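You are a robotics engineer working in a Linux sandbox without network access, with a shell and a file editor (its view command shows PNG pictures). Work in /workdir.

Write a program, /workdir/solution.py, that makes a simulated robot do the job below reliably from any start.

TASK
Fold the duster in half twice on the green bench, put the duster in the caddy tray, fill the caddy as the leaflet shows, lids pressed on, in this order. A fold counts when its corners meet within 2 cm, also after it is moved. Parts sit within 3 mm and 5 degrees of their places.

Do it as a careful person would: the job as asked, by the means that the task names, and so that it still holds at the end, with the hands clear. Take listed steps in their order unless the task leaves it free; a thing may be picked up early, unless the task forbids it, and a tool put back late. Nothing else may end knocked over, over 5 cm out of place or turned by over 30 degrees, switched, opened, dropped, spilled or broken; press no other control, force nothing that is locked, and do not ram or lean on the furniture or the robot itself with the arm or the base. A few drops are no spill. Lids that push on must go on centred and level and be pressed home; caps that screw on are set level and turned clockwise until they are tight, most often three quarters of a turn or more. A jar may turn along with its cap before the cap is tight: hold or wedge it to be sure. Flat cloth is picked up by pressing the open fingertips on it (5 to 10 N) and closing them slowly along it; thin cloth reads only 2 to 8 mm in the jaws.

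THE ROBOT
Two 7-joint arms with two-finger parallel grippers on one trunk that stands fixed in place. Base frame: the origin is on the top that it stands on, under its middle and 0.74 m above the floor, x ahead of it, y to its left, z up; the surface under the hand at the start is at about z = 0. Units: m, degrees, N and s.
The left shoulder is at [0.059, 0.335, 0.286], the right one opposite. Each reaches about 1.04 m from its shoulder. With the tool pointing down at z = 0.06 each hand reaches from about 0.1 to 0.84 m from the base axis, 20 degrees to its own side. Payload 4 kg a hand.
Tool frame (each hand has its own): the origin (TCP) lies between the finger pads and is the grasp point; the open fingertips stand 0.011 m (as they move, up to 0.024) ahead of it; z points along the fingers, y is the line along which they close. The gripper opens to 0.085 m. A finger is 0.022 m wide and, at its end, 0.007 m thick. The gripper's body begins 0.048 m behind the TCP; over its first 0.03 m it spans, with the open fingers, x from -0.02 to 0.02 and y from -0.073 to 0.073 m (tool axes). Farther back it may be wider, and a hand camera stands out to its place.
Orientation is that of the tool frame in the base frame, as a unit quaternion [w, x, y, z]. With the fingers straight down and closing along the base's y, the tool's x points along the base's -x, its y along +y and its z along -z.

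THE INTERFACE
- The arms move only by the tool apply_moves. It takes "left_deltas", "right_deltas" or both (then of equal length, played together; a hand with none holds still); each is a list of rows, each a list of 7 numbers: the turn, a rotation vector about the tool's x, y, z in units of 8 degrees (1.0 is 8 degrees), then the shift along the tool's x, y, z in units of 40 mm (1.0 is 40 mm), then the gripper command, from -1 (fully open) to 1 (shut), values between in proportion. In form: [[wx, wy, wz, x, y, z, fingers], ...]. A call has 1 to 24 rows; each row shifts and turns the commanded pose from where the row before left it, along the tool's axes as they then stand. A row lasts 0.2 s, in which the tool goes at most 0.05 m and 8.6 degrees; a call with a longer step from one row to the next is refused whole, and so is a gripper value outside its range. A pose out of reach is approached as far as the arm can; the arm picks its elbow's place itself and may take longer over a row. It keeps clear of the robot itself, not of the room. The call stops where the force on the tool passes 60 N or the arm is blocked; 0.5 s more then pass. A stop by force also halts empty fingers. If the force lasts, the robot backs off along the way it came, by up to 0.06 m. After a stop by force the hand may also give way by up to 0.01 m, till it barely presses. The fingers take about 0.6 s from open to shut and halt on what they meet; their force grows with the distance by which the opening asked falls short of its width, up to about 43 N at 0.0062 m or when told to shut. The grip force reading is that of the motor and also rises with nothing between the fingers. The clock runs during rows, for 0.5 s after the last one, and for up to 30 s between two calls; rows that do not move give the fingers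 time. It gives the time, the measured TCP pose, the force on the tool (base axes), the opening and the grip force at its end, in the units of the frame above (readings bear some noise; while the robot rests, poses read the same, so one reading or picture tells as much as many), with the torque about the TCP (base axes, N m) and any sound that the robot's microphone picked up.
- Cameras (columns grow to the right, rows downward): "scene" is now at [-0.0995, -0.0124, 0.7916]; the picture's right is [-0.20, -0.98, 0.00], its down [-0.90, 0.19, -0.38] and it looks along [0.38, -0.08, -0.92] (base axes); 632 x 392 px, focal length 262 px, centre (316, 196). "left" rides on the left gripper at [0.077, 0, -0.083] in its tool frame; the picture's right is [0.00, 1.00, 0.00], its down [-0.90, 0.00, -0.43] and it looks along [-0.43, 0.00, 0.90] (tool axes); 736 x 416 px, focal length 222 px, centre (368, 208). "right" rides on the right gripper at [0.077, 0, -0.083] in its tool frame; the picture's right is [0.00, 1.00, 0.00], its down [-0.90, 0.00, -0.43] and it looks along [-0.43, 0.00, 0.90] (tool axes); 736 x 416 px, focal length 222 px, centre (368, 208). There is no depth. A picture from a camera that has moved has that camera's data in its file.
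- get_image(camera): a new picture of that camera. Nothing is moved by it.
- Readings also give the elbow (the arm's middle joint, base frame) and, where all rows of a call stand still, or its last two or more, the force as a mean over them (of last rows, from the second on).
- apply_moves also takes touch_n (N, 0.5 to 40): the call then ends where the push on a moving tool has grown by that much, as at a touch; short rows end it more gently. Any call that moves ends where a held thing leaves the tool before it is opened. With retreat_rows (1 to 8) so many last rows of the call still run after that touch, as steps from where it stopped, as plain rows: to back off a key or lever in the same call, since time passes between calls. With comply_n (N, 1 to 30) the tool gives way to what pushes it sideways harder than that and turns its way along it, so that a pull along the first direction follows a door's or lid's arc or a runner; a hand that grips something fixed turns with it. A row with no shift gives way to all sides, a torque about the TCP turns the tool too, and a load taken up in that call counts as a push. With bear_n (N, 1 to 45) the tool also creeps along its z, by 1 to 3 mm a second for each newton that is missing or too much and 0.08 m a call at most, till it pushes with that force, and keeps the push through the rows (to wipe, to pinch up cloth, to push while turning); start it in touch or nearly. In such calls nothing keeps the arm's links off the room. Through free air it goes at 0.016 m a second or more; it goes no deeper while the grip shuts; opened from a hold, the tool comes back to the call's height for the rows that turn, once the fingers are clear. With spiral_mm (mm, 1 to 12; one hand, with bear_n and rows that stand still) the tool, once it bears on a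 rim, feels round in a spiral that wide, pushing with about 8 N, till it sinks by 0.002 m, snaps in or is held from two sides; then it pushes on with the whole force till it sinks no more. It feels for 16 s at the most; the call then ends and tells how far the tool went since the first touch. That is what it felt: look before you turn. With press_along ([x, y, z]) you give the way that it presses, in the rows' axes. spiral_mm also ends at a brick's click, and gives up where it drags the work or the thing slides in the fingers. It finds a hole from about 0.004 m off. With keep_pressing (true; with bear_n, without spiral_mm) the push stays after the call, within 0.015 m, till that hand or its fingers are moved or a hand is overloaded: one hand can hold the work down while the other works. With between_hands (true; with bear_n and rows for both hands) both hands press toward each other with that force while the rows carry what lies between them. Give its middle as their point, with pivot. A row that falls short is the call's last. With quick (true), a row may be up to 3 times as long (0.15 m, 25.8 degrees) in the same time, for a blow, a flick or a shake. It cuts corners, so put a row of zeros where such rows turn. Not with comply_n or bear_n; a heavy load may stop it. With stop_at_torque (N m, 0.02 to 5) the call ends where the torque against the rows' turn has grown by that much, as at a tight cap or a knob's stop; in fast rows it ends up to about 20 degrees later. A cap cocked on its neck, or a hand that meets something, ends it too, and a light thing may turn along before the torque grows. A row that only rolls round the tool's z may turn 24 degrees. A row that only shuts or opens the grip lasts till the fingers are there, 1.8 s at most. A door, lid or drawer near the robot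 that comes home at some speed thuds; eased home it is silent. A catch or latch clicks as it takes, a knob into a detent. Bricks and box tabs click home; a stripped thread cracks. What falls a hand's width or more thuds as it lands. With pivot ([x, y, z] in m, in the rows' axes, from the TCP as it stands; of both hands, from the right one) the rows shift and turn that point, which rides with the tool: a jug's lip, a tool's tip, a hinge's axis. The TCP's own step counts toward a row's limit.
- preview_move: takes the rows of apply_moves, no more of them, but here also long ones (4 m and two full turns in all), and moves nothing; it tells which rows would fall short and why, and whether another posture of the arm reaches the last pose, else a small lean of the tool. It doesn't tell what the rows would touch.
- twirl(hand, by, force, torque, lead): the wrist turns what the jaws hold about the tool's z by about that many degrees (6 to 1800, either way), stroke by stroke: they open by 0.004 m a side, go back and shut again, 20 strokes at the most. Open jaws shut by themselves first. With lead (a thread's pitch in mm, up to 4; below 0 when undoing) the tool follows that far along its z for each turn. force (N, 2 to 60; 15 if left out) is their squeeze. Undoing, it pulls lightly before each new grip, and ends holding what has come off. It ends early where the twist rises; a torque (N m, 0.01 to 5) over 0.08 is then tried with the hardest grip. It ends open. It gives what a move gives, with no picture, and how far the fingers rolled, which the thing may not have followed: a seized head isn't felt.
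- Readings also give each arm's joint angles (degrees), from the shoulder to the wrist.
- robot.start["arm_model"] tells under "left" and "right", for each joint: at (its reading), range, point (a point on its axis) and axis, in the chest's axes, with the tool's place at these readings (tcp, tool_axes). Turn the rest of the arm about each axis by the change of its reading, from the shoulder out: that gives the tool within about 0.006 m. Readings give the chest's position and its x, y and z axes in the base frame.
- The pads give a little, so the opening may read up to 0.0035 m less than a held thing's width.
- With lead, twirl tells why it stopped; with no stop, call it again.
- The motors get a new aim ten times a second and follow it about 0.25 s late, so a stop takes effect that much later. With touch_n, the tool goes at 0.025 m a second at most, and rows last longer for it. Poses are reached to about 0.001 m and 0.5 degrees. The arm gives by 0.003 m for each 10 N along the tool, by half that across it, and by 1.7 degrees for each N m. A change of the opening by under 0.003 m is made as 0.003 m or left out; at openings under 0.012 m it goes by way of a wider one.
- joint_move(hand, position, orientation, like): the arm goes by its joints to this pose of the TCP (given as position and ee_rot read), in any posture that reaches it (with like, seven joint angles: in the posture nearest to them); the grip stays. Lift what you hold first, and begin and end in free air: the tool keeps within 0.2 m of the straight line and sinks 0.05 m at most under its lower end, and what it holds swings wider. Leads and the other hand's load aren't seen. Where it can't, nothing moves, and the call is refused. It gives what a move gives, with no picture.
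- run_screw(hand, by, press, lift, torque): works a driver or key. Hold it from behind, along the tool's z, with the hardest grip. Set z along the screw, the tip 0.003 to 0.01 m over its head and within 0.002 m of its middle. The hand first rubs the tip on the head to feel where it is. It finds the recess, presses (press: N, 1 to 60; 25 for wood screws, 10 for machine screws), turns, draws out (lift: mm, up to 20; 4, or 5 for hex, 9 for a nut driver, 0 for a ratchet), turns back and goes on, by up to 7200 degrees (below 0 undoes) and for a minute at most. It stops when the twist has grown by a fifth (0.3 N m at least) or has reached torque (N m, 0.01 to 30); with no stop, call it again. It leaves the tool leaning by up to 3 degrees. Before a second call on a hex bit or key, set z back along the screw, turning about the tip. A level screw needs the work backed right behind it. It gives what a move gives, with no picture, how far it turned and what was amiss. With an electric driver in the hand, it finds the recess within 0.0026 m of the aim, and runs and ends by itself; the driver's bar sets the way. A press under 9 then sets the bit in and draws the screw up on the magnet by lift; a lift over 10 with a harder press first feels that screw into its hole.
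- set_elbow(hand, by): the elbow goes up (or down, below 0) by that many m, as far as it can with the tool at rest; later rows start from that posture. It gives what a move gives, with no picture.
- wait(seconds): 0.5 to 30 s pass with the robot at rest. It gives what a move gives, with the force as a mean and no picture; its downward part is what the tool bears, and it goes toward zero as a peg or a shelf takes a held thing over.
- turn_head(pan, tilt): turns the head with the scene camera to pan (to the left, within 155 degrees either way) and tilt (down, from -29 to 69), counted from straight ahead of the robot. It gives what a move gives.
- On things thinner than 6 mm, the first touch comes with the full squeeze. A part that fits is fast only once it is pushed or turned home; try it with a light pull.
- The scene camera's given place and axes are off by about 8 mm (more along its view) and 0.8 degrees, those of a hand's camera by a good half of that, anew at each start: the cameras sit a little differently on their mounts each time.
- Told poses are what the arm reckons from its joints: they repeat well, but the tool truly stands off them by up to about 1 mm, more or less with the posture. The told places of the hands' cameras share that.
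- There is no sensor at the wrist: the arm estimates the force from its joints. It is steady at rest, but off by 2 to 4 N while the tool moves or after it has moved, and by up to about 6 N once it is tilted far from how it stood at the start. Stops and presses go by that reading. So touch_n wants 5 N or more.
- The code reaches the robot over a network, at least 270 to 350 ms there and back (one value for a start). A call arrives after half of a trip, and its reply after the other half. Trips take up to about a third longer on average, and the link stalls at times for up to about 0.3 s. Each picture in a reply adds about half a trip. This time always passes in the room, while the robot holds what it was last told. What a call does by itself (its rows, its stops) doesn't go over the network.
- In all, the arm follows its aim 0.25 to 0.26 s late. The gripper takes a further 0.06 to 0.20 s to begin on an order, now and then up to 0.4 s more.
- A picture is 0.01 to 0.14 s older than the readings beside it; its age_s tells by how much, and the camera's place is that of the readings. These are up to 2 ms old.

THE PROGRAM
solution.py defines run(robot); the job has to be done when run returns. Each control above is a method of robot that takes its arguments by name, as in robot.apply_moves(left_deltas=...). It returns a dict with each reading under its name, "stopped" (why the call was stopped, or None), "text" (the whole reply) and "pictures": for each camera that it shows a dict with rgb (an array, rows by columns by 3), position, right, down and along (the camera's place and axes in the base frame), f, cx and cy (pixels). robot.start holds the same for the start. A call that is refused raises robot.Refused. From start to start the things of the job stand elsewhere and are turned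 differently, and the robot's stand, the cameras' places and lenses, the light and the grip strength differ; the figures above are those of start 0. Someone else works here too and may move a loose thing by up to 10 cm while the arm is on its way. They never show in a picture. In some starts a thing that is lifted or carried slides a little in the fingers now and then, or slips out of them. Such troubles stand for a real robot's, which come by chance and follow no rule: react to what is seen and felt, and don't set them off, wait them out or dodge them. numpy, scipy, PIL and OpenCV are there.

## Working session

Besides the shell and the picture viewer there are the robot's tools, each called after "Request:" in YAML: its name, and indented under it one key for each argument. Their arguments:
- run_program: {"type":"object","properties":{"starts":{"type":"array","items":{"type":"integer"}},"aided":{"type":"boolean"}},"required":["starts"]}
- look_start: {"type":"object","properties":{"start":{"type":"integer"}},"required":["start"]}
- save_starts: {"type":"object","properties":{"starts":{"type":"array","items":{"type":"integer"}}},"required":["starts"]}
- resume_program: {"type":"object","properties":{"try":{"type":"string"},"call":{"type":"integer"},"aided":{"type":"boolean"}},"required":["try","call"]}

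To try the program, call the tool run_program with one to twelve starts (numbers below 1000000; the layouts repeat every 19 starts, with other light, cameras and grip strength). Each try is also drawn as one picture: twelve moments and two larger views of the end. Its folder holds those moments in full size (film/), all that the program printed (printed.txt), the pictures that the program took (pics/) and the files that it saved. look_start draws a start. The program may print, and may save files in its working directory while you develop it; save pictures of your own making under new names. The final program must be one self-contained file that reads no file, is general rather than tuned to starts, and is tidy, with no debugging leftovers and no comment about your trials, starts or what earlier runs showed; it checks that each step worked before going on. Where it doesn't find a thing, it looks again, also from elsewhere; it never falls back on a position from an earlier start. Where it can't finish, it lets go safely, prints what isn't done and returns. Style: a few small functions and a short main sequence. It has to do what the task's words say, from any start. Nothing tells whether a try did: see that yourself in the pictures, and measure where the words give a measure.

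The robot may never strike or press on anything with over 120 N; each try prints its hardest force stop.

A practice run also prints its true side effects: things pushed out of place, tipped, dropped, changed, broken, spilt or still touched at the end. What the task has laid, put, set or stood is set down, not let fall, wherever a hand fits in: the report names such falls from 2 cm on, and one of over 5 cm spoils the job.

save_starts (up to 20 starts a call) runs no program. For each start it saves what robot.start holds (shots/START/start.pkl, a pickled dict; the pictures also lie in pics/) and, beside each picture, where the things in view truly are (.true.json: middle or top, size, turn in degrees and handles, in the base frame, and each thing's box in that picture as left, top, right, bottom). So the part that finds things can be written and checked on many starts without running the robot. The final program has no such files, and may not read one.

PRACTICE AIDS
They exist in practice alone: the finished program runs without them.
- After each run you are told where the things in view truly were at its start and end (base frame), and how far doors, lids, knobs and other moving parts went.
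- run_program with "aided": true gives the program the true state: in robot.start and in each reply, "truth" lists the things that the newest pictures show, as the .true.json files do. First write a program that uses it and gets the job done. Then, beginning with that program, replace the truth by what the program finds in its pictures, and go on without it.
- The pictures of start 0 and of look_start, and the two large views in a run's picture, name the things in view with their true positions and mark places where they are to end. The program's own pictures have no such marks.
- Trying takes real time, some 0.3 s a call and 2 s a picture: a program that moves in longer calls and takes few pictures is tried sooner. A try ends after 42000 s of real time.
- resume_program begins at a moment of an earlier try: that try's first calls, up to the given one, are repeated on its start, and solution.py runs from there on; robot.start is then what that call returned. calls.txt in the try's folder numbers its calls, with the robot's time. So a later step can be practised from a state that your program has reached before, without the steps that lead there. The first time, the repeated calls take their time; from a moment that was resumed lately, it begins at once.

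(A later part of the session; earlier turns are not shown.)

View /workdir/v/a.png

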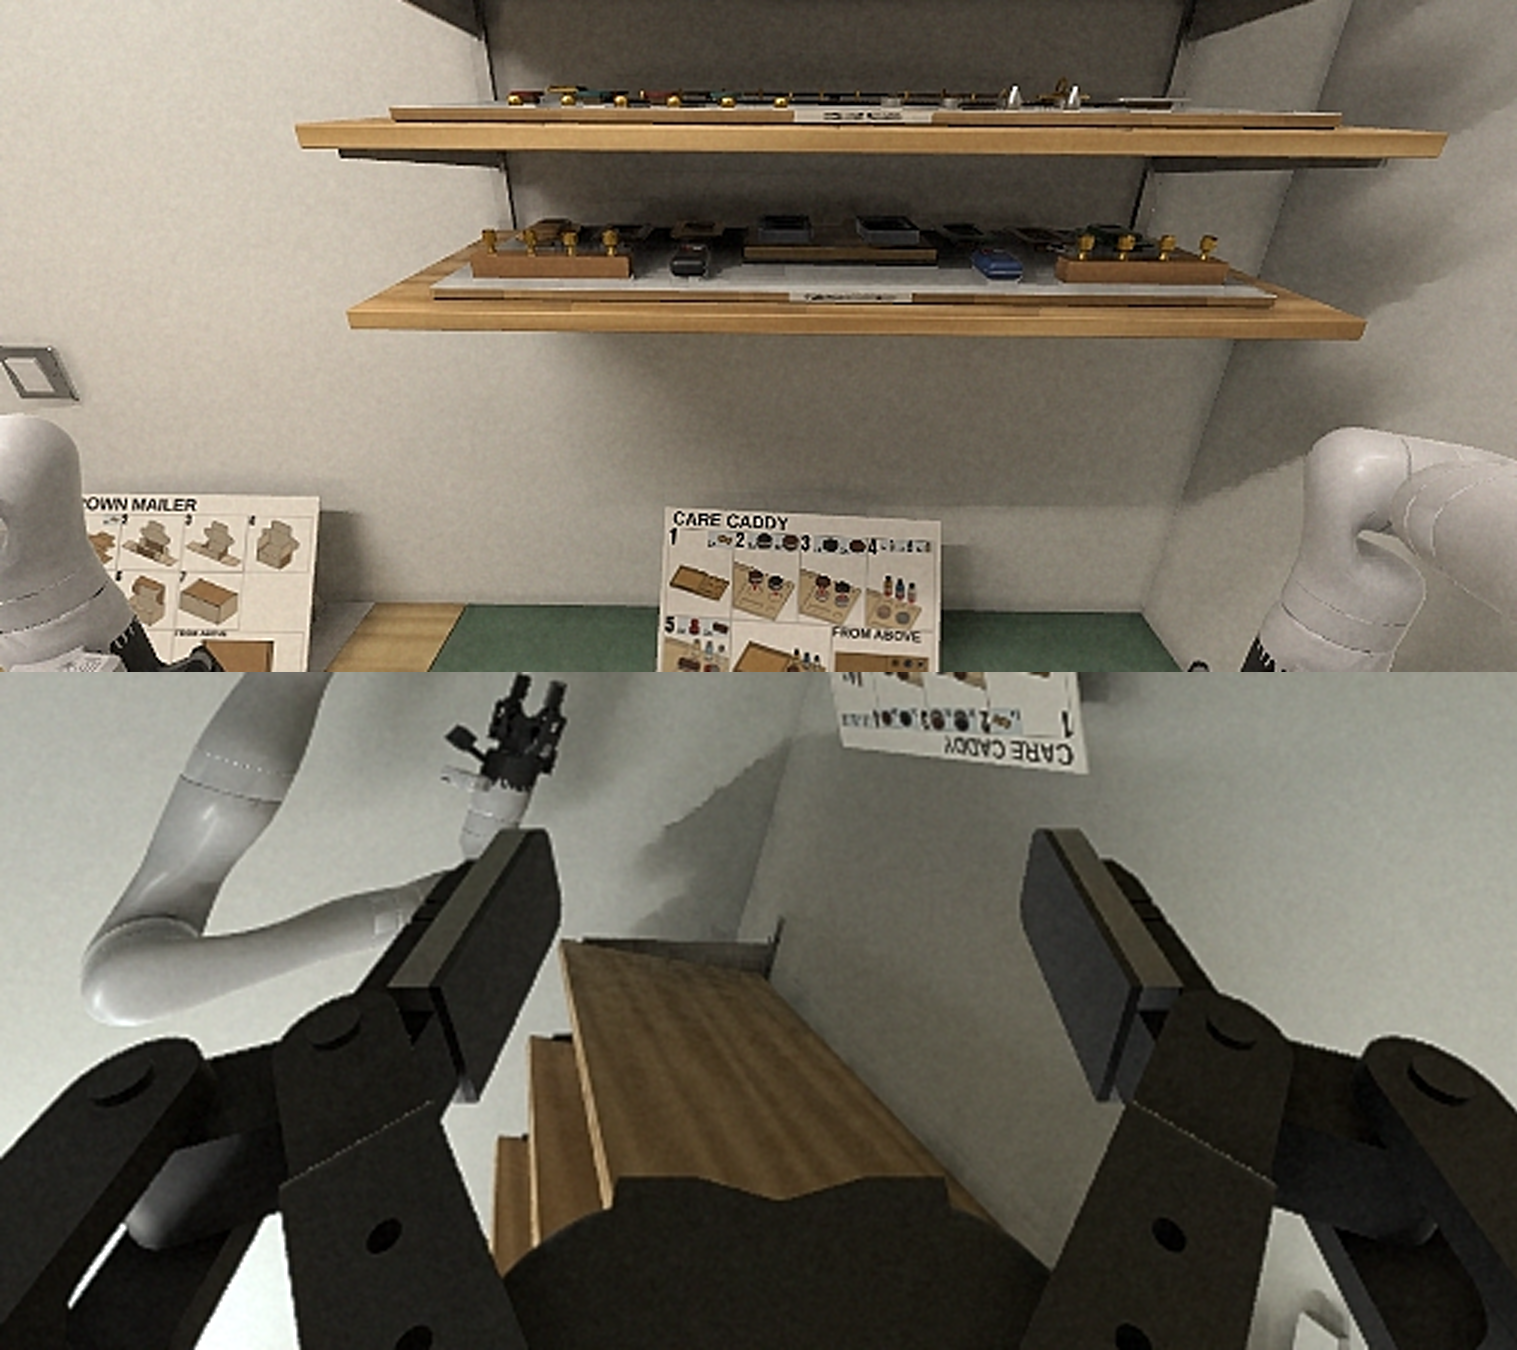

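```bash
cd /workdir && python3 -c "
import sys; sys.path.insert(0,'dev')
from g import *
a=load('runs/006_start0/pics/006_scene.png');b=load('runs/006_start0/pics/020_left.png')
A=lambda u,v:(u/2.4,v/2.4+40); B=lambda u,v:(u/3+100,(v-672)/3+190)
X=tri([(a,*A(1362,338)),(b,*B(566,940))]); print('front right bottom',X)
print('front left',hit(a,*A(351,328),0,X[0]))
print('wall corner',hit(a,*A(1142,613),2,0), 'left',hit(a,*A(465,604),2,0))
print('bracket bottom',hit(b,*B(780,918),0,.79),hit(b,*B(766,978),0,.79))
print('back left top',hit(a,*A(480,235),0,.79))
print('leaflet top',hit(a,*A(665,507),2,.265),hit(a,*A(941,521),2,.265))
print('mailer leaflet',hit(a,*A(319,497),2,.265))
"

```

```text
front right bottom [ 0.44777991 -0.52092904  0.65430725]
front left [0.44777991 0.35011395 0.66341589]
wall corner [ 0.77575697 -0.68030326  0.        ] left [7.96251144e-01 5.30459178e-01 1.11022302e-16]
bracket bottom [ 0.79       -0.52225432  0.5562177 ] [ 0.79       -0.51132981  0.65828991]
back left top [0.79       0.37616897 0.66760191]
leaflet top [0.72872164 0.14354803 0.265     ] [ 0.69513647 -0.26993671  0.265     ]
mailer leaflet [0.75395731 0.68924371 0.265     ]
```

```bash
cd /workdir && cat > dev/kin0.py <<'E'
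class Arm:
    def __init__(s,start,h):
        m=start['arm_model'][h]; o=np.array(start['chest position'])
        s.q0=np.radians(m['at']); s.lim=np.radians(m['range']); s.pt=np.array(m['point'])+o
        s.ax=np.array([unit(a) for a in m['axis']]); s.tcp=np.array(m['tcp'])+o
        s.R0=Rot.from_matrix(np.array(m['tool_axes']).T).as_matrix()
    def fk(s,q):
        Rs=Rot.from_rotvec(s.ax*(q-s.q0)[:,None]).as_matrix()
        R=np.eye(3); t=np.zeros(3); P=[];A=[]
        for i in range(7):
            P.append(R@s.pt[i]+t); A.append(R@s.ax[i])
            t=t+R@(s.pt[i]-Rs[i]@s.pt[i]); R=R@Rs[i]
        return R@s.tcp+t,R@s.R0,np.array(P),np.array(A)
    def jac(s,q):
        p,R,P,A=s.fk(q); return p,R,np.vstack([np.cross(A,p-P).T,A.T*.3])
    def ik(s,p,R,q,it=60):
        q=np.array(q,float)
        for _ in range(it):
            pc,Rc,J=s.jac(q); e=np.r_[p-pc,Rot.from_matrix(R@Rc.T).as_rotvec()*.3]
            if np.linalg.norm(e)<1e-4: return q
            d=J.T@np.linalg.solve(J@J.T+1e-4*np.eye(6),e); d*=min(1,.3/np.abs(d).max())
            q=np.clip(q+d,s.lim[:,0],s.lim[:,1])
    def swivel(s,q):
        p,R,P,A=s.fk(q); u=unit(P[5]-P[1]); up=unit(np.array([0,0,1.])-u*u[2]); e=P[3]-P[1]
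        return np.degrees(np.arctan2(e@np.cross(up,u),e@up))
def quat(R):
    q=Rot.from_matrix(R).as_quat(); return [float(q[3]),*map(float,q[:3])]
class Log:
    def __init__(s,robot): s._r=robot; s.start=robot.start; s.Refused=robot.Refused; s.calls=[]
    def __getattr__(s,n):
        def f(**kw):
            r=getattr(s._r,n)(**kw)
            s.calls.append((n,kw,{k:v for k,v in r.items() if k!='pictures'})); pickle.dump(s.calls,open('calls.pkl','wb'))
            return r
        return f
E
cat dev/base0.py dev/kin0.py > /tmp/k.py; cat >> /tmp/k.py <<'E'
for s in range(19):
    d=pickle.load(open(f'shots/{s}/start.pkl','rb'))
    d0=pickle.load(open(f'shots/0/start.pkl','rb'))
    o=[]
    for h in ('left','right'):
        a=Arm(d0,h); q=np.radians(d[h+'_joint angles']); p,R,P,A=a.fk(q)
        o+=[h,np.round(p-d[h+'_position'],4),round(a.swivel(q)),d[h+'_elbow']]
    print(s,*o)
E
python3 /tmp/k.py
cat dev/base0.py dev/kin0.py > solution.py; cat >> solution.py <<'E'
def run(robot):
    robot=Log(robot)
    b=Bot(robot); h='right'; a=Arm(robot.start,h)
    Q=lambda: np.radians(b.last[h+'_joint angles'])
    def show(tag): print(tag,b.last['time_s'],b.last[h+'_joint angles'],round(a.swivel(Q()),1))
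    for seed in ([20,30,0,110,0,40,150],[-30,40,-60,110,40,60,130],[70,40,60,110,-40,60,170]):
        p=np.array([.42,-.2,.16]); q=a.ik(p,down(0),np.radians(seed))
        print('plan',np.degrees(q).round(1),a.swivel(q))
        t=time.time()
        b.last=robot.joint_move(hand=h,position=list(p),orientation=quat(down(0)),like=list(np.degrees(q))); show('jm'); print(time.time()-t, b.last['text'][:80], b.last[h+'_position'])
        b.go(h,p,down(0)); show('still')
        b.go(h,p-[0,0,.04],down(0),step=.005); show('down')
        b.go(h,p+[0,0,.04],down(0),step=.02); show('up')
        b.go(h,p+[-.1,0.15,0],down(0),step=.02); show('side')
        b.go(h,p,down(-90),step=.02); show('yaw')
        b.go(h,p,RX(-35)@down(-90),step=.02); show('tilt')
        b.go(h,p,down(0),step=.02); show('back')
    r=robot.preview_move(right_deltas=b.rows(h,[.15,-.38,.05],down(0),n=2)); print(r['text'][:600],r.keys())
    r=robot.preview_move(right_deltas=b.rows(h,[.35,-.38,.15],down(0),n=2)); print(r['text'][:600])
E
```

```text
0 left [-0.      0.     -0.0002] 14 [0.177, 0.3519, 0.6901] right [-0.0005  0.0004 -0.    ] -3 [0.102, -0.3251, 0.704]
1 left [-0.0002  0.     -0.0001] 14 [0.2173, 0.318, 0.6762] right [-0.0008 -0.0003 -0.0002] -56 [0.2409, -0.55, 0.5959]
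2 left [ 0.0001  0.0008 -0.0002] 13 [0.2421, 0.271, 0.6611] right [-0.0006 -0.0006 -0.0002] -37 [0.102, -0.495, 0.671]
3 left [ 0.      0.0004 -0.0004] 12 [0.201, 0.3217, 0.682] right [-0.0005 -0.      0.    ] -47 [0.1578, -0.521, 0.648]
4 left [ 0.0001 -0.0007 -0.    ] 14 [0.2311, 0.2961, 0.6691] right [-0.0005  0.      0.0005] 23 [0.2212, -0.274, 0.671]
5 left [ 0.0002 -0.0003  0.    ] 37 [0.2889, 0.352, 0.638] right [-0.0009 -0.0006 -0.    ] 27 [0.275, -0.2878, 0.6451]
6 left [ 0.0004  0.0003 -0.0001] -2 [0.159, 0.2279, 0.6819] right [-0.0001  0.0002  0.0004] 21 [0.201, -0.274, 0.6791]
7 left [-0.0006 -0.0001 -0.0002] 9 [0.1519, 0.3442, 0.6959] right [-0.0004 -0.0001 -0.0003] -2 [0.0902, -0.3299, 0.7062]
8 left [ 0.0005 -0.0001 -0.    ] 11 [0.1832, 0.277, 0.6849] right [-0.0003  0.0001  0.0002] -55 [0.2289, -0.5469, 0.605]
9 left [ 0.      0.0002 -0.0003] 15 [0.229, 0.3132, 0.671] right [-0.0005 -0.0002 -0.0002] -20 [0.061, -0.436, 0.6928]
10 left [-0.0007 -0.0002 -0.0003] 42 [0.2972, 0.4561, 0.6101] right [-0.0004 -0.0001  0.0004] -47 [0.2441, -0.4929, 0.6281]
11 left [ 0.     -0.0002 -0.0001] 14 [0.2349, 0.3069, 0.6682] right [ 0.      0.0002 -0.    ] 0 [0.051, -0.3411, 0.706]
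12 left [ 0.0002  0.0001 -0.    ] 15 [0.3071, 0.2173, 0.6071] right [-0.0003 -0.      0.0003] -58 [0.1151, -0.5729, 0.625]
13 left [-0.0004 -0.0001  0.0002] 16 [0.2021, 0.3451, 0.6821] right [-0.     -0.0001 -0.0001] -35 [0.255, -0.43, 0.6449]
14 left [-0.0001  0.0003 -0.0004] 16 [0.301, 0.28, 0.6269] right [-0.0003 -0.0001  0.0003] -59 [0.2082, -0.562, 0.6039]
15 left [-0.0003  0.0002  0.0002] 6 [0.1491, 0.295, 0.6961] right [-0.0008 -0.0001 -0.0002] -47 [0.1619, -0.5109, 0.652]
16 left [-0.0004  0.0006 -0.0001] 11 [0.1658, 0.3432, 0.6929] right [-0.0009  0.0001 -0.0002] -5 [0.1129, -0.3258, 0.7031]
17 left [-0.0005 -0.0002 -0.0003] 16 [0.239, 0.312, 0.666] right [-0.0004 -0.0002  0.0002] -17 [0.0641, -0.4219, 0.696]
18 left [-0.0001 -0.0002 -0.0001] 22 [0.2979, 0.298, 0.6312] right [-0.0003 -0.0003 -0.    ] -48 [0.2529, -0.4958, 0.621]
```

Request:
run_program:
  starts: [2]

```text
start 2: the program ran to its end; ended at 64 s after 26 calls; force stops 0; side effects: none; picture: runs/007_start2/film.png
truly, at the start (base frame, m): duster middle [0.385, 0.302, 0.017], its own corners [[0.294, 0.245, 0.001], [0.292, 0.323, 0.018], [0.478, 0.327, 0.001], [0.452, 0.223, 0.001]], 25% lying open; green bench top [0.375, -0.185, 0.0], turned 90.0 degrees; caddy tray top [0.415, -0.128, 0.018], turned 90.0 degrees; small oil bottle middle [0.335, -0.545, 0.015], turned -1.0 degrees; small cleaner bottle middle [0.305, -0.423, 0.053], turned 77.0 degrees; small cream bottle middle [0.383, -0.432, 0.053], turned -52.0 degrees; polish tin middle [0.213, -0.021, 0.026], turned -177.0 degrees; polish tin middle [0.192, -0.111, 0.021], turned 115.0 degrees; shine brush middle [0.234, -0.507, 0.023], turned 149.0 degrees; polish knob middle [0.413, -0.547, 0.014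], turned -157.0 degrees; polish lid middle [0.26, -0.311, 0.017], turned -22.0 degrees; polish lid middle [0.225, -0.192, 0.017], turned -95.0 degrees; care caddy middle [0.415, -0.207, 0.026], turned -90.0 degrees; caddy board middle [0.365, -0.255, 0.006], turned -90.0 degrees; caddy leaflet middle [0.648, -0.245, 0.133], turned -89.0 degrees
truly, at the end (base frame, m): duster middle [0.385, 0.302, 0.017], its own corners [[0.294, 0.245, 0.001], [0.292, 0.323, 0.018], [0.478, 0.327, 0.001], [0.452, 0.223, 0.001]], 25% lying open; green bench top [0.375, -0.185, 0.0], turned 90.0 degrees; caddy tray top [0.415, -0.128, 0.018], turned 90.0 degrees; small oil bottle middle [0.335, -0.545, 0.015], turned -1.0 degrees; small cleaner bottle middle [0.305, -0.423, 0.053], turned 77.0 degrees; small cream bottle middle [0.383, -0.432, 0.053], turned -52.0 degrees; polish tin middle [0.213, -0.021, 0.026], turned -177.0 degrees; polish tin middle [0.192, -0.111, 0.021], turned 115.0 degrees; shine brush middle [0.234, -0.507, 0.023], turned 149.0 degrees; polish knob middle [0.413, -0.547, 0.014], turned -157.0 degrees; polish lid middle [0.26, -0.311, 0.017], turned -22.0 degrees; polish lid middle [0.225, -0.192, 0.017], turned -95.0 degrees; care caddy middle [0.415, -0.207, 0.026], turned -90.0 degrees; caddy board middle [0.365, -0.255, 0.006], turned -90.0 degrees; caddy leaflet middle [0.648, -0.245, 0.133], turned -89.0 degrees
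plan [ 17.2  20.8  -3.2 111.1   1.5  48.1 158.8] -1.779772371510747
jm 4.7 [16.5, 20.8, -4.2, 111.1, 2.0, 48.1, 158.5] -2.2
3.150238513946533 time_s: 4.7
left_position: [0.4563, 0.056, 0.2677]
left_ee_rot: [-0.002, -0.004, [0.42, -0.1999, 0.1603]
still 5.7 [16.6, 20.8, -4.0, 111.1, 2.0, 48.1, 158.0] -2.1
down 8.3 [16.3, 25.2, -4.4, 114.2, 2.9, 40.8, 157.7] -2.6
up 10.2 [15.0, 17.3, -6.0, 107.1, 2.2, 55.6, 158.1] -2.5
side 13.1 [39.4, 21.3, -9.9, 111.1, 5.0, 48.1, 128.2] -4.5
yaw 16.3 [29.9, 20.6, 14.1, 111.9, -7.3, 48.2, 77.8] 5.0
tilt 18.2 [54.3, 34.3, 23.4, 99.9, 14.0, 66.1, 49.5] 12.9
back 21.5 [13.7, 21.0, -7.8, 110.8, 3.6, 48.5, 156.9] -3.6
plan [-22.4  35.7 -62.9 109.8  37.6  58.4 122.6] -35.06839401703659
jm 25.0 [-22.3, 35.5, -62.4, 109.6, 37.0, 58.2, 123.1] -34.7
2.165865182876587 time_s: 25.0
left_position: [0.4563, 0.056, 0.2677]
left_ee_rot: [-0.002, -0.004 [0.4202, -0.1997, 0.1602]
still 26.0 [-22.4, 35.1, -62.5, 110.1, 37.3, 57.7, 123.3] -34.4
down 28.7 [-18.7, 38.8, -57.8, 112.6, 41.7, 52.9, 119.0] -34.6
up 30.5 [-24.7, 32.1, -65.9, 105.9, 32.8, 64.1, 126.9] -33.9
side 33.4 [6.6, 33.6, -58.9, 110.0, 34.7, 56.3, 98.1] -31.7
yaw 36.6 [-6.7, 25.0, -35.4, 110.3, 18.2, 50.2, 52.3] -16.1
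tilt 38.5 [24.1, 36.5, -23.3, 98.1, 36.2, 77.2, 26.1] -14.8
back 41.8 [-21.0, 33.3, -59.1, 109.9, 34.1, 56.5, 126.5] -31.6
plan [ 42.   22.   29.6 112.  -14.1  49.5 175. ] 11.450288838113806
jm 46.5 [38.0, 21.4, 24.2, 111.9, -11.5, 49.0, 172.4] 9.1
3.2413008213043213 time_s: 46.5
left_position: [0.4563, 0.0561, 0.2677]
left_ee_rot: [-0.002, -0.00 [0.4203, -0.1998, 0.1602]
still 47.6 [38.1, 21.5, 24.2, 111.8, -11.5, 49.0, 172.3] 9.2
down 50.2 [24.8, 24.9, 6.9, 114.4, -4.3, 41.1, 164.5] 2.5
up 52.2 [24.6, 17.0, 6.3, 107.6, -2.2, 55.5, 162.8] 1.7
side 55.0 [48.2, 20.7, 1.4, 111.5, -0.5, 47.8, 133.7] 0.0
yaw 58.3 [38.6, 21.6, 25.3, 111.8, -12.3, 49.4, 82.6] 9.6
tilt 60.2 [61.5, 35.7, 34.6, 100.8, 8.2, 64.2, 55.9] 19.8
back 63.4 [21.9, 20.6, 3.1, 111.0, -1.8, 48.6, 162.4] 0.7
right hand would fall short: row 2 (row 2: joint 4 at its end (1 is at the shoulder); short by 0.146 m and 0.0 degrees; no clear posture reaches the last pose from here; it does with the tool turned by [0.0, 30.0, 0.0] degrees about the base axes) dict_keys(['stopped', 'text', 'right hand would fall short', 'pictures'])
every row is in reach
```

```bash
cd /workdir && ls runs/007_start2; cat dev/base0.py dev/kin0.py > /tmp/k.py; cat >> /tmp/k.py <<'E'
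C=pickle.load(open('runs/007_start2/calls.pkl','rb'))
d0=pickle.load(open(f'shots/2/start.pkl','rb')); a=Arm(d0,'right')
q=None
for n,kw,r in C:
    if 'right_joint angles' not in r: continue
    q1=np.radians(r['right_joint angles'])
    if n=='apply_moves':
        p,R,_,_=a.fk(q); 
        for row in kw['right_deltas']:
            p=p+R@np.array(row[3:6])*.04; R=R@Rot.from_rotvec(np.radians(row[:3])*8).as_matrix(); q=a.ik(p,R,q)
        print(np.degrees(q-q1).round(1), round(a.swivel(q)-a.swivel(q1),1))
    q=q1
E
python3 /tmp/k.py
```

```text
calls.pkl
calls.txt
film
film.png
pics
printed.txt
solution.py
[-0.1  0.  -0.1  0.  -0.  -0.1  0.3] -0.1
[ 0.5 -0.2  0.6 -0.  -0.4 -0.   0.2] 0.3
[ 0.7 -0.   1.   0.3 -0.4 -0.2  0.5] 0.3
[-0.6 -0.1 -0.7 -0.1  0.1  0.1 -0.3] -0.2
[ 1.3  0.2  0.9 -0.3  0.3  0.3 -0.2] 0.4
[ 0.9  2.3 -0.6 -1.6  2.2  2.7 -2.4] 0.3
[ 0.6  0.   0.8  0.2 -0.3 -0.2  0.2] 0.3
[ 0.3  0.2  0.2 -0.3 -0.   0.4 -0.3] -0.1
[-0.3 -0.1 -0.2  0.1  0.1 -0.2  0.2] -0.0
[-0.1  0.1 -0.1  0.1  0.1 -0.3 -0.2] -0.1
[-0.1 -0.  -0.3  0.   0.   0.2  0. ] -0.1
[ 0.2  0.2 -0.2 -0.1  0.5  0.2 -0.8] -0.2
[ 1.7  1.4  0.6 -1.   1.   2.3 -1. ] -0.1
[ 1.  -0.3  1.4 -0.2 -0.6 -0.4  0.3] 0.9
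[-0.  -0.   0.1  0.   0.1  0.1 -0.1] 0.0
[ 11.7   0.8  15.6   0.4 -10.1   1.   10.3] 7.2
[ 1.  -0.   1.3  0.1 -0.5 -0.1  0.5] 0.4
[-0.6 -0.1 -0.4 -0.2  0.1  0.2 -0.3] -0.2
[ 1.2  0.   1.1  0.1 -0.2 -0.1  0.7] 0.4
[ 0.7  2.8 -0.6 -2.2  1.7  3.2 -2.1] 0.8
[ 0.1  0.  -0.   0.2  0.4 -0.3 -0.6] -0.0
```

```bash
cd /workdir && cat dev/base0.py dev/kin0.py > /tmp/k.py; cat >> /tmp/k.py <<'E'
C=pickle.load(open('runs/007_start2/calls.pkl','rb'))
def pose(r,h='right'):
    q=r[h+'_ee_rot']; return np.array(r[h+'_position']),Rot.from_quat([*q[1:],q[0]]).as_matrix()
def integ(p,R,rows):
    for row in rows:
        p=p+R@np.array(row[3:6])*.04; R=R@Rot.from_rotvec(np.radians(row[:3])*8).as_matrix()
    return p,R
def err(a,b): return np.round((a[0]-b[0])*1000,1), Rot.from_matrix(a[1]@b[1].T).as_rotvec(degrees=True).round(1)
for n,kw,r in C:
    if 'right_joint angles' not in r: continue
    m=pose(r)
    if n=='apply_moves':
        cmd=integ(*cmd,kw['right_deltas']); 
        print(len(kw['right_deltas']),'vs chained',*err(m,cmd),' vs measured',*err(m,integ(*prev,kw['right_deltas'])))
    else: cmd=(np.array(kw['position']),down(0)); print('jm',*err(m,cmd))
    prev=m
E
python3 /tmp/k.py
```

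```text
jm [0.  0.1 0.3] [0.  0.  0.2]
1 vs chained [-0.1  0.3  0.5] [ 0.   0.  -0.1]  vs measured [-0.1  0.2  0.2] [ 0.   0.  -0.3]
9 vs chained [-0.4 -0.3 -0.6] [-0.1  0.1  0. ]  vs measured [-0.3 -0.6 -1.1] [-0.1  0.1  0.1]
5 vs chained [0.3 0.7 0.6] [-0.1 -0.   0.1]  vs measured [0.5 0.8 1.2] [-0.  -0.1  0.1]
10 vs chained [ 0.4 -0.  -0.9] [-0.2 -0.1  0.3]  vs measured [ 0.4 -0.4 -1.2] [-0.1 -0.1  0.2]
12 vs chained [ 0.5 -0.4 -0.2] [ 0.3 -0.  -0.1]  vs measured [-0.8 -1.  -0.1] [ 0.6  0.1 -0.4]
5 vs chained [0.9 0.5 0. ] [ 4.3 -0.3 -0.2]  vs measured [0.4 0.9 0.2] [ 4.  -0.2 -0.2]
12 vs chained [0.5 0.6 0.5] [ 4.3 -0.  -0. ]  vs measured [-0.4  0.1  0.6] [-0.   0.2  0.2]
jm [0.2 0.3 0.2] [ 0.2  0.2 -0.2]
1 vs chained [ 0.1 -0.2  0.2] [ 0.3 -0.2  0.1]  vs measured [-0.1 -0.5  0. ] [ 0.1 -0.5  0.3]
9 vs chained [-0.3 -0.1  0.1] [ 0.1  0.1 -0.1]  vs measured [-0.6 -0.1 -0.1] [-0.2  0.3 -0.2]
5 vs chained [-0.5  0.3  0.8] [-0.1  0.2  0.2]  vs measured [-0.3  0.5  0.7] [-0.2  0.1  0.3]
10 vs chained [-0.   0.1  0.1] [ 0.   0.1 -0.1]  vs measured [ 1.2  0.3 -0.8] [ 0.1 -0.1 -0.3]
12 vs chained [ 0.5 -0.3  0.7] [0.2 0.  0. ]  vs measured [ 0.8 -0.2  0.8] [ 0.2 -0.1  0.2]
5 vs chained [-0.   0.8  0.1] [ 3.  -0.1 -0.1]  vs measured [-0.5  1.1 -0.6] [ 2.7 -0.1 -0.1]
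12 vs chained [-0.4  0.2  1.3] [ 3.2 -0.1  0.3]  vs measured [-0.4 -0.6  1.3] [ 0.2 -0.   0.3]
jm [0.3 0.2 0.2] [ 0.1 -0.1  0.1]
1 vs chained [ 0.4  0.4 -0.1] [ 0.1 -0.1  0.2]  vs measured [ 0.1  0.2 -0.3] [ 0.  -0.   0.1]
8 vs chained [-0.   0.2 -0.4] [ 0.   0.1 -0.1]  vs measured [-0.5 -0.3 -0.3] [-0.1  0.2 -0.3]
5 vs chained [0.2 0.3 0.1] [0.  0.1 0.1]  vs measured [0.1 0.1 0.5] [ 0.  -0.   0.2]
10 vs chained [-0.4 -0.  -1.4] [-0.1  0.   0.3]  vs measured [-0.3 -0.1 -1.7] [-0.1 -0.1  0.2]
12 vs chained [-0.   0.2 -1.2] [ 0.   0.3 -0.3]  vs measured [-0.5 -0.4 -0.1] [ 0.2  0.3 -0.6]
5 vs chained [ 0.3  0.2 -0.7] [ 4.4 -0.3 -0.1]  vs measured [0.3 0.  0.5] [ 4.3 -0.6  0.2]
12 vs chained [0.5 0.8 0.5] [ 4.6 -0.   0.1]  vs measured [0.2 0.6 1.2] [0.2 0.2 0.2]
```

```bash
cd /workdir && python3 -c "
import pickle
C=pickle.load(open('runs/007_start2/calls.pkl','rb'))
print(C[6][1]); print(C[6][2]['text'], C[6][2]['stopped'])
print([k for k in C[6][2]])
"; cat runs/005_start1/printed.txt | grep -v "^left_\|^right_" | head -30
```

```text
{'right_deltas': [[-0.0050556049482084735, -0.8891680865343016, -0.00919233622704475, 0.005032870199270842, 0.00396387254657128, -0.00045599560505427117, -1.0], [-0.0050556049482084735, -0.8891680865343016, -0.00919233622704475, 0.004932760309195293, 0.003970816392159182, -0.0010726103261605824, -1.0], [-0.0050556049482084735, -0.8891680865343016, -0.00919233622704475, 0.004757055195790055, 0.003978012772166082, -0.0016720766276367783, -1.0], [-0.0050556049482084735, -0.8891680865343016, -0.00919233622704475, 0.004508459996345762, 0.003985350891888645, -0.0022451651898849623, -1.0], [-0.0050556049482084735, -0.8891680865343016, -0.00919233622704475, 0.004190802056186953, 0.003992717774413904, -0.002783052802182757, -1.0]]}
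time_s: 18.2
left_position: [0.4563, 0.0562, 0.2675]
left_ee_rot: [-0.002, -0.004, 1.0, -0.002]
left_wrist_force: [0.0, 0.0, 0.2]
left_ft_torque: [0.0, 0.01, -0.01]
left_grip_width: 0.0851
left_gripper_force: 0.0
left_joint angles: [19.8, 27.4, -23.1, 80.4, 10.6, 74.4, 136.0]
left_elbow: [0.2418, 0.2711, 0.66]
right_position: [0.4204, -0.1991, 0.1602]
right_ee_rot: [0.19, 0.683, 0.68, -0.188]
right_wrist_force: [-2.9, 1.2, 0.7]
right_ft_torque: [-0.05, -0.12, 0.07]
right_grip_width: 0.0851
right_gripper_force: 0.0
right_joint angles: [54.3, 34.3, 23.4, 99.9, 14.0, 66.1, 49.5]
right_elbow: [0.2051, -0.1392, 0.6321]
right hand out of reach, approached as far as the arm can: row 5 (row 5: the arm would meet the other arm; short by 0.0 m and 4.0 degrees)
right joints allow a turn about the tool's z of: [10.0, -180.0]
chest position: [-0.0002, 0.0001, 0.2859]
chest axes: [[1.0, 0.0, 0.0], [0.0, 1.0, 0.0], [0.0, 0.0, 1.0]]
head pan, tilt: [-14.9, 68.8] None
['stopped', 'text', 'time_s', 'left_position', 'left_ee_rot', 'left_wrist_force', 'left_ft_torque', 'left_grip_width', 'left_gripper_force', 'left_joint angles', 'left_elbow', 'right_position', 'right_ee_rot', 'right_wrist_force', 'right_ft_torque', 'right_grip_width', 'right_gripper_force', 'right_joint angles', 'right_elbow', 'right hand out of reach, approached as far as the arm can', "right joints allow a turn about the tool's z of", 'chest position', 'chest axes', 'head pan, tilt']
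  duster [[0.322, 0.299, 0.005], [0.308, 0.387, 0.001], [0.439, 0.337, 0.025], [0.438, 0.268, 0.001]] 0.2 0.074
   SHORT right 0.015 time_s: 7.3
STOP stopped in row 5 (right hand): the force on the tool changed by as much as was asked; the commanded pose now lies on the row's line, as far along as the tool got
pinched right t 15.9 p [0.4349, 0.2832, 0.0256] F [-2.0, -0.2, 6.9] w 0.0023 g 29.0 J [53.5, 77.7, -29.6, 23.8, 29.1, 81.2, 8.1]
   SHORT right 0.006 time_s: 19.6
  duster [[0.292, 0.299, 0.001], [0.356, 0.408, 0.001], [0.481, 0.2, 0.054], [0.463, 0.161, 0.068]] 0.35 0.094
STOP stopped in row 5 (left hand): the force on the tool changed by as much as was asked; the commanded pose now lies on the row's line, as far along as the tool got
pinched left t 34.8 p [0.3054, 0.2995, 0.0257] F [-0.2, -1.6, 6.6] w 0.0 g 5.0 J [6.1, 30.6, -1.1, 143.7, 8.1, 5.2, 74.9]
STOP stopped in row 21 (right hand): the arm was blocked (hand on something outside); the commanded pose is now the measured one
   SHORT left 0.014 time_s: 40.2
   SHORT right 0.021 time_s: 40.2
  duster [[0.449, 0.156, 0.079], [0.465, 0.21, 0.001], [0.421, 0.221, 0.078], [0.448, 0.152, 0.312]] 0.13 0.337
STOP stopped in row 3 (right hand): the arm was blocked; the commanded pose is now the measured one
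   SHORT left 0.176 time_s: 42.1
   SHORT right 0.143 time_s: 42.1
  duster [[0.438, 0.159, 0.082], [0.473, 0.214, 0.001], [0.426, 0.202, 0.075], [0.456, 0.151, 0.312]] 0.13 0.337
 left t 42.1 p [0.4246, 0.3522, 0.3473] F [0.3, -0.6, 1.5] w 0.0 g 4.5 J [-22.8, 12.0, -0.9, 90.4, -21.8, 87.5, 115.0]
 right t 42.1 p [0.4572, 0.1488, 0.339] F [-0.4, -0.7, 0.5] w 0.0023 g 29.1 J [17.1, 40.6, -54.1, 61.2, 19.5, 70.9, 29.2]
   SHORT left 0.064 time_s: 50.3
   SHORT right 0.043 time_s: 50.3
  duster [[0.576, 0.114, 0.001], [0.465, 0.216, 0.001], [0.463, 0.19, 0.014], [0.349, 0.14, 0.041]] 0.29 0.064
 left t 50.3 p [0.3541, 0.3706, 0.0741] F [-0.8, -0.5, 0.9] w 0.0 g 5.7 J [-86.1, 51.1, -55.1, 145.1, -34.8, -2.0, 176.4]
 right t 50.3 p [0.3361, 0.138, 0.0636] F [1.2, -1.3, 1.1] w 0.0023 g 29.1 J [97.4, 46.8, 42.5, 123.6, 32.4, -20.0, -11.9]
   SHORT left 0.185 time_s: 55.2
   SHORT right 0.238 time_s: 55.2
  duster [[0.577, 0.114, 0.001], [0.465, 0.216, 0.001], [0.464, 0.19, 0.015], [0.323, 0.157, 0.002]] 0.3 0.043
175.70771837234497
```

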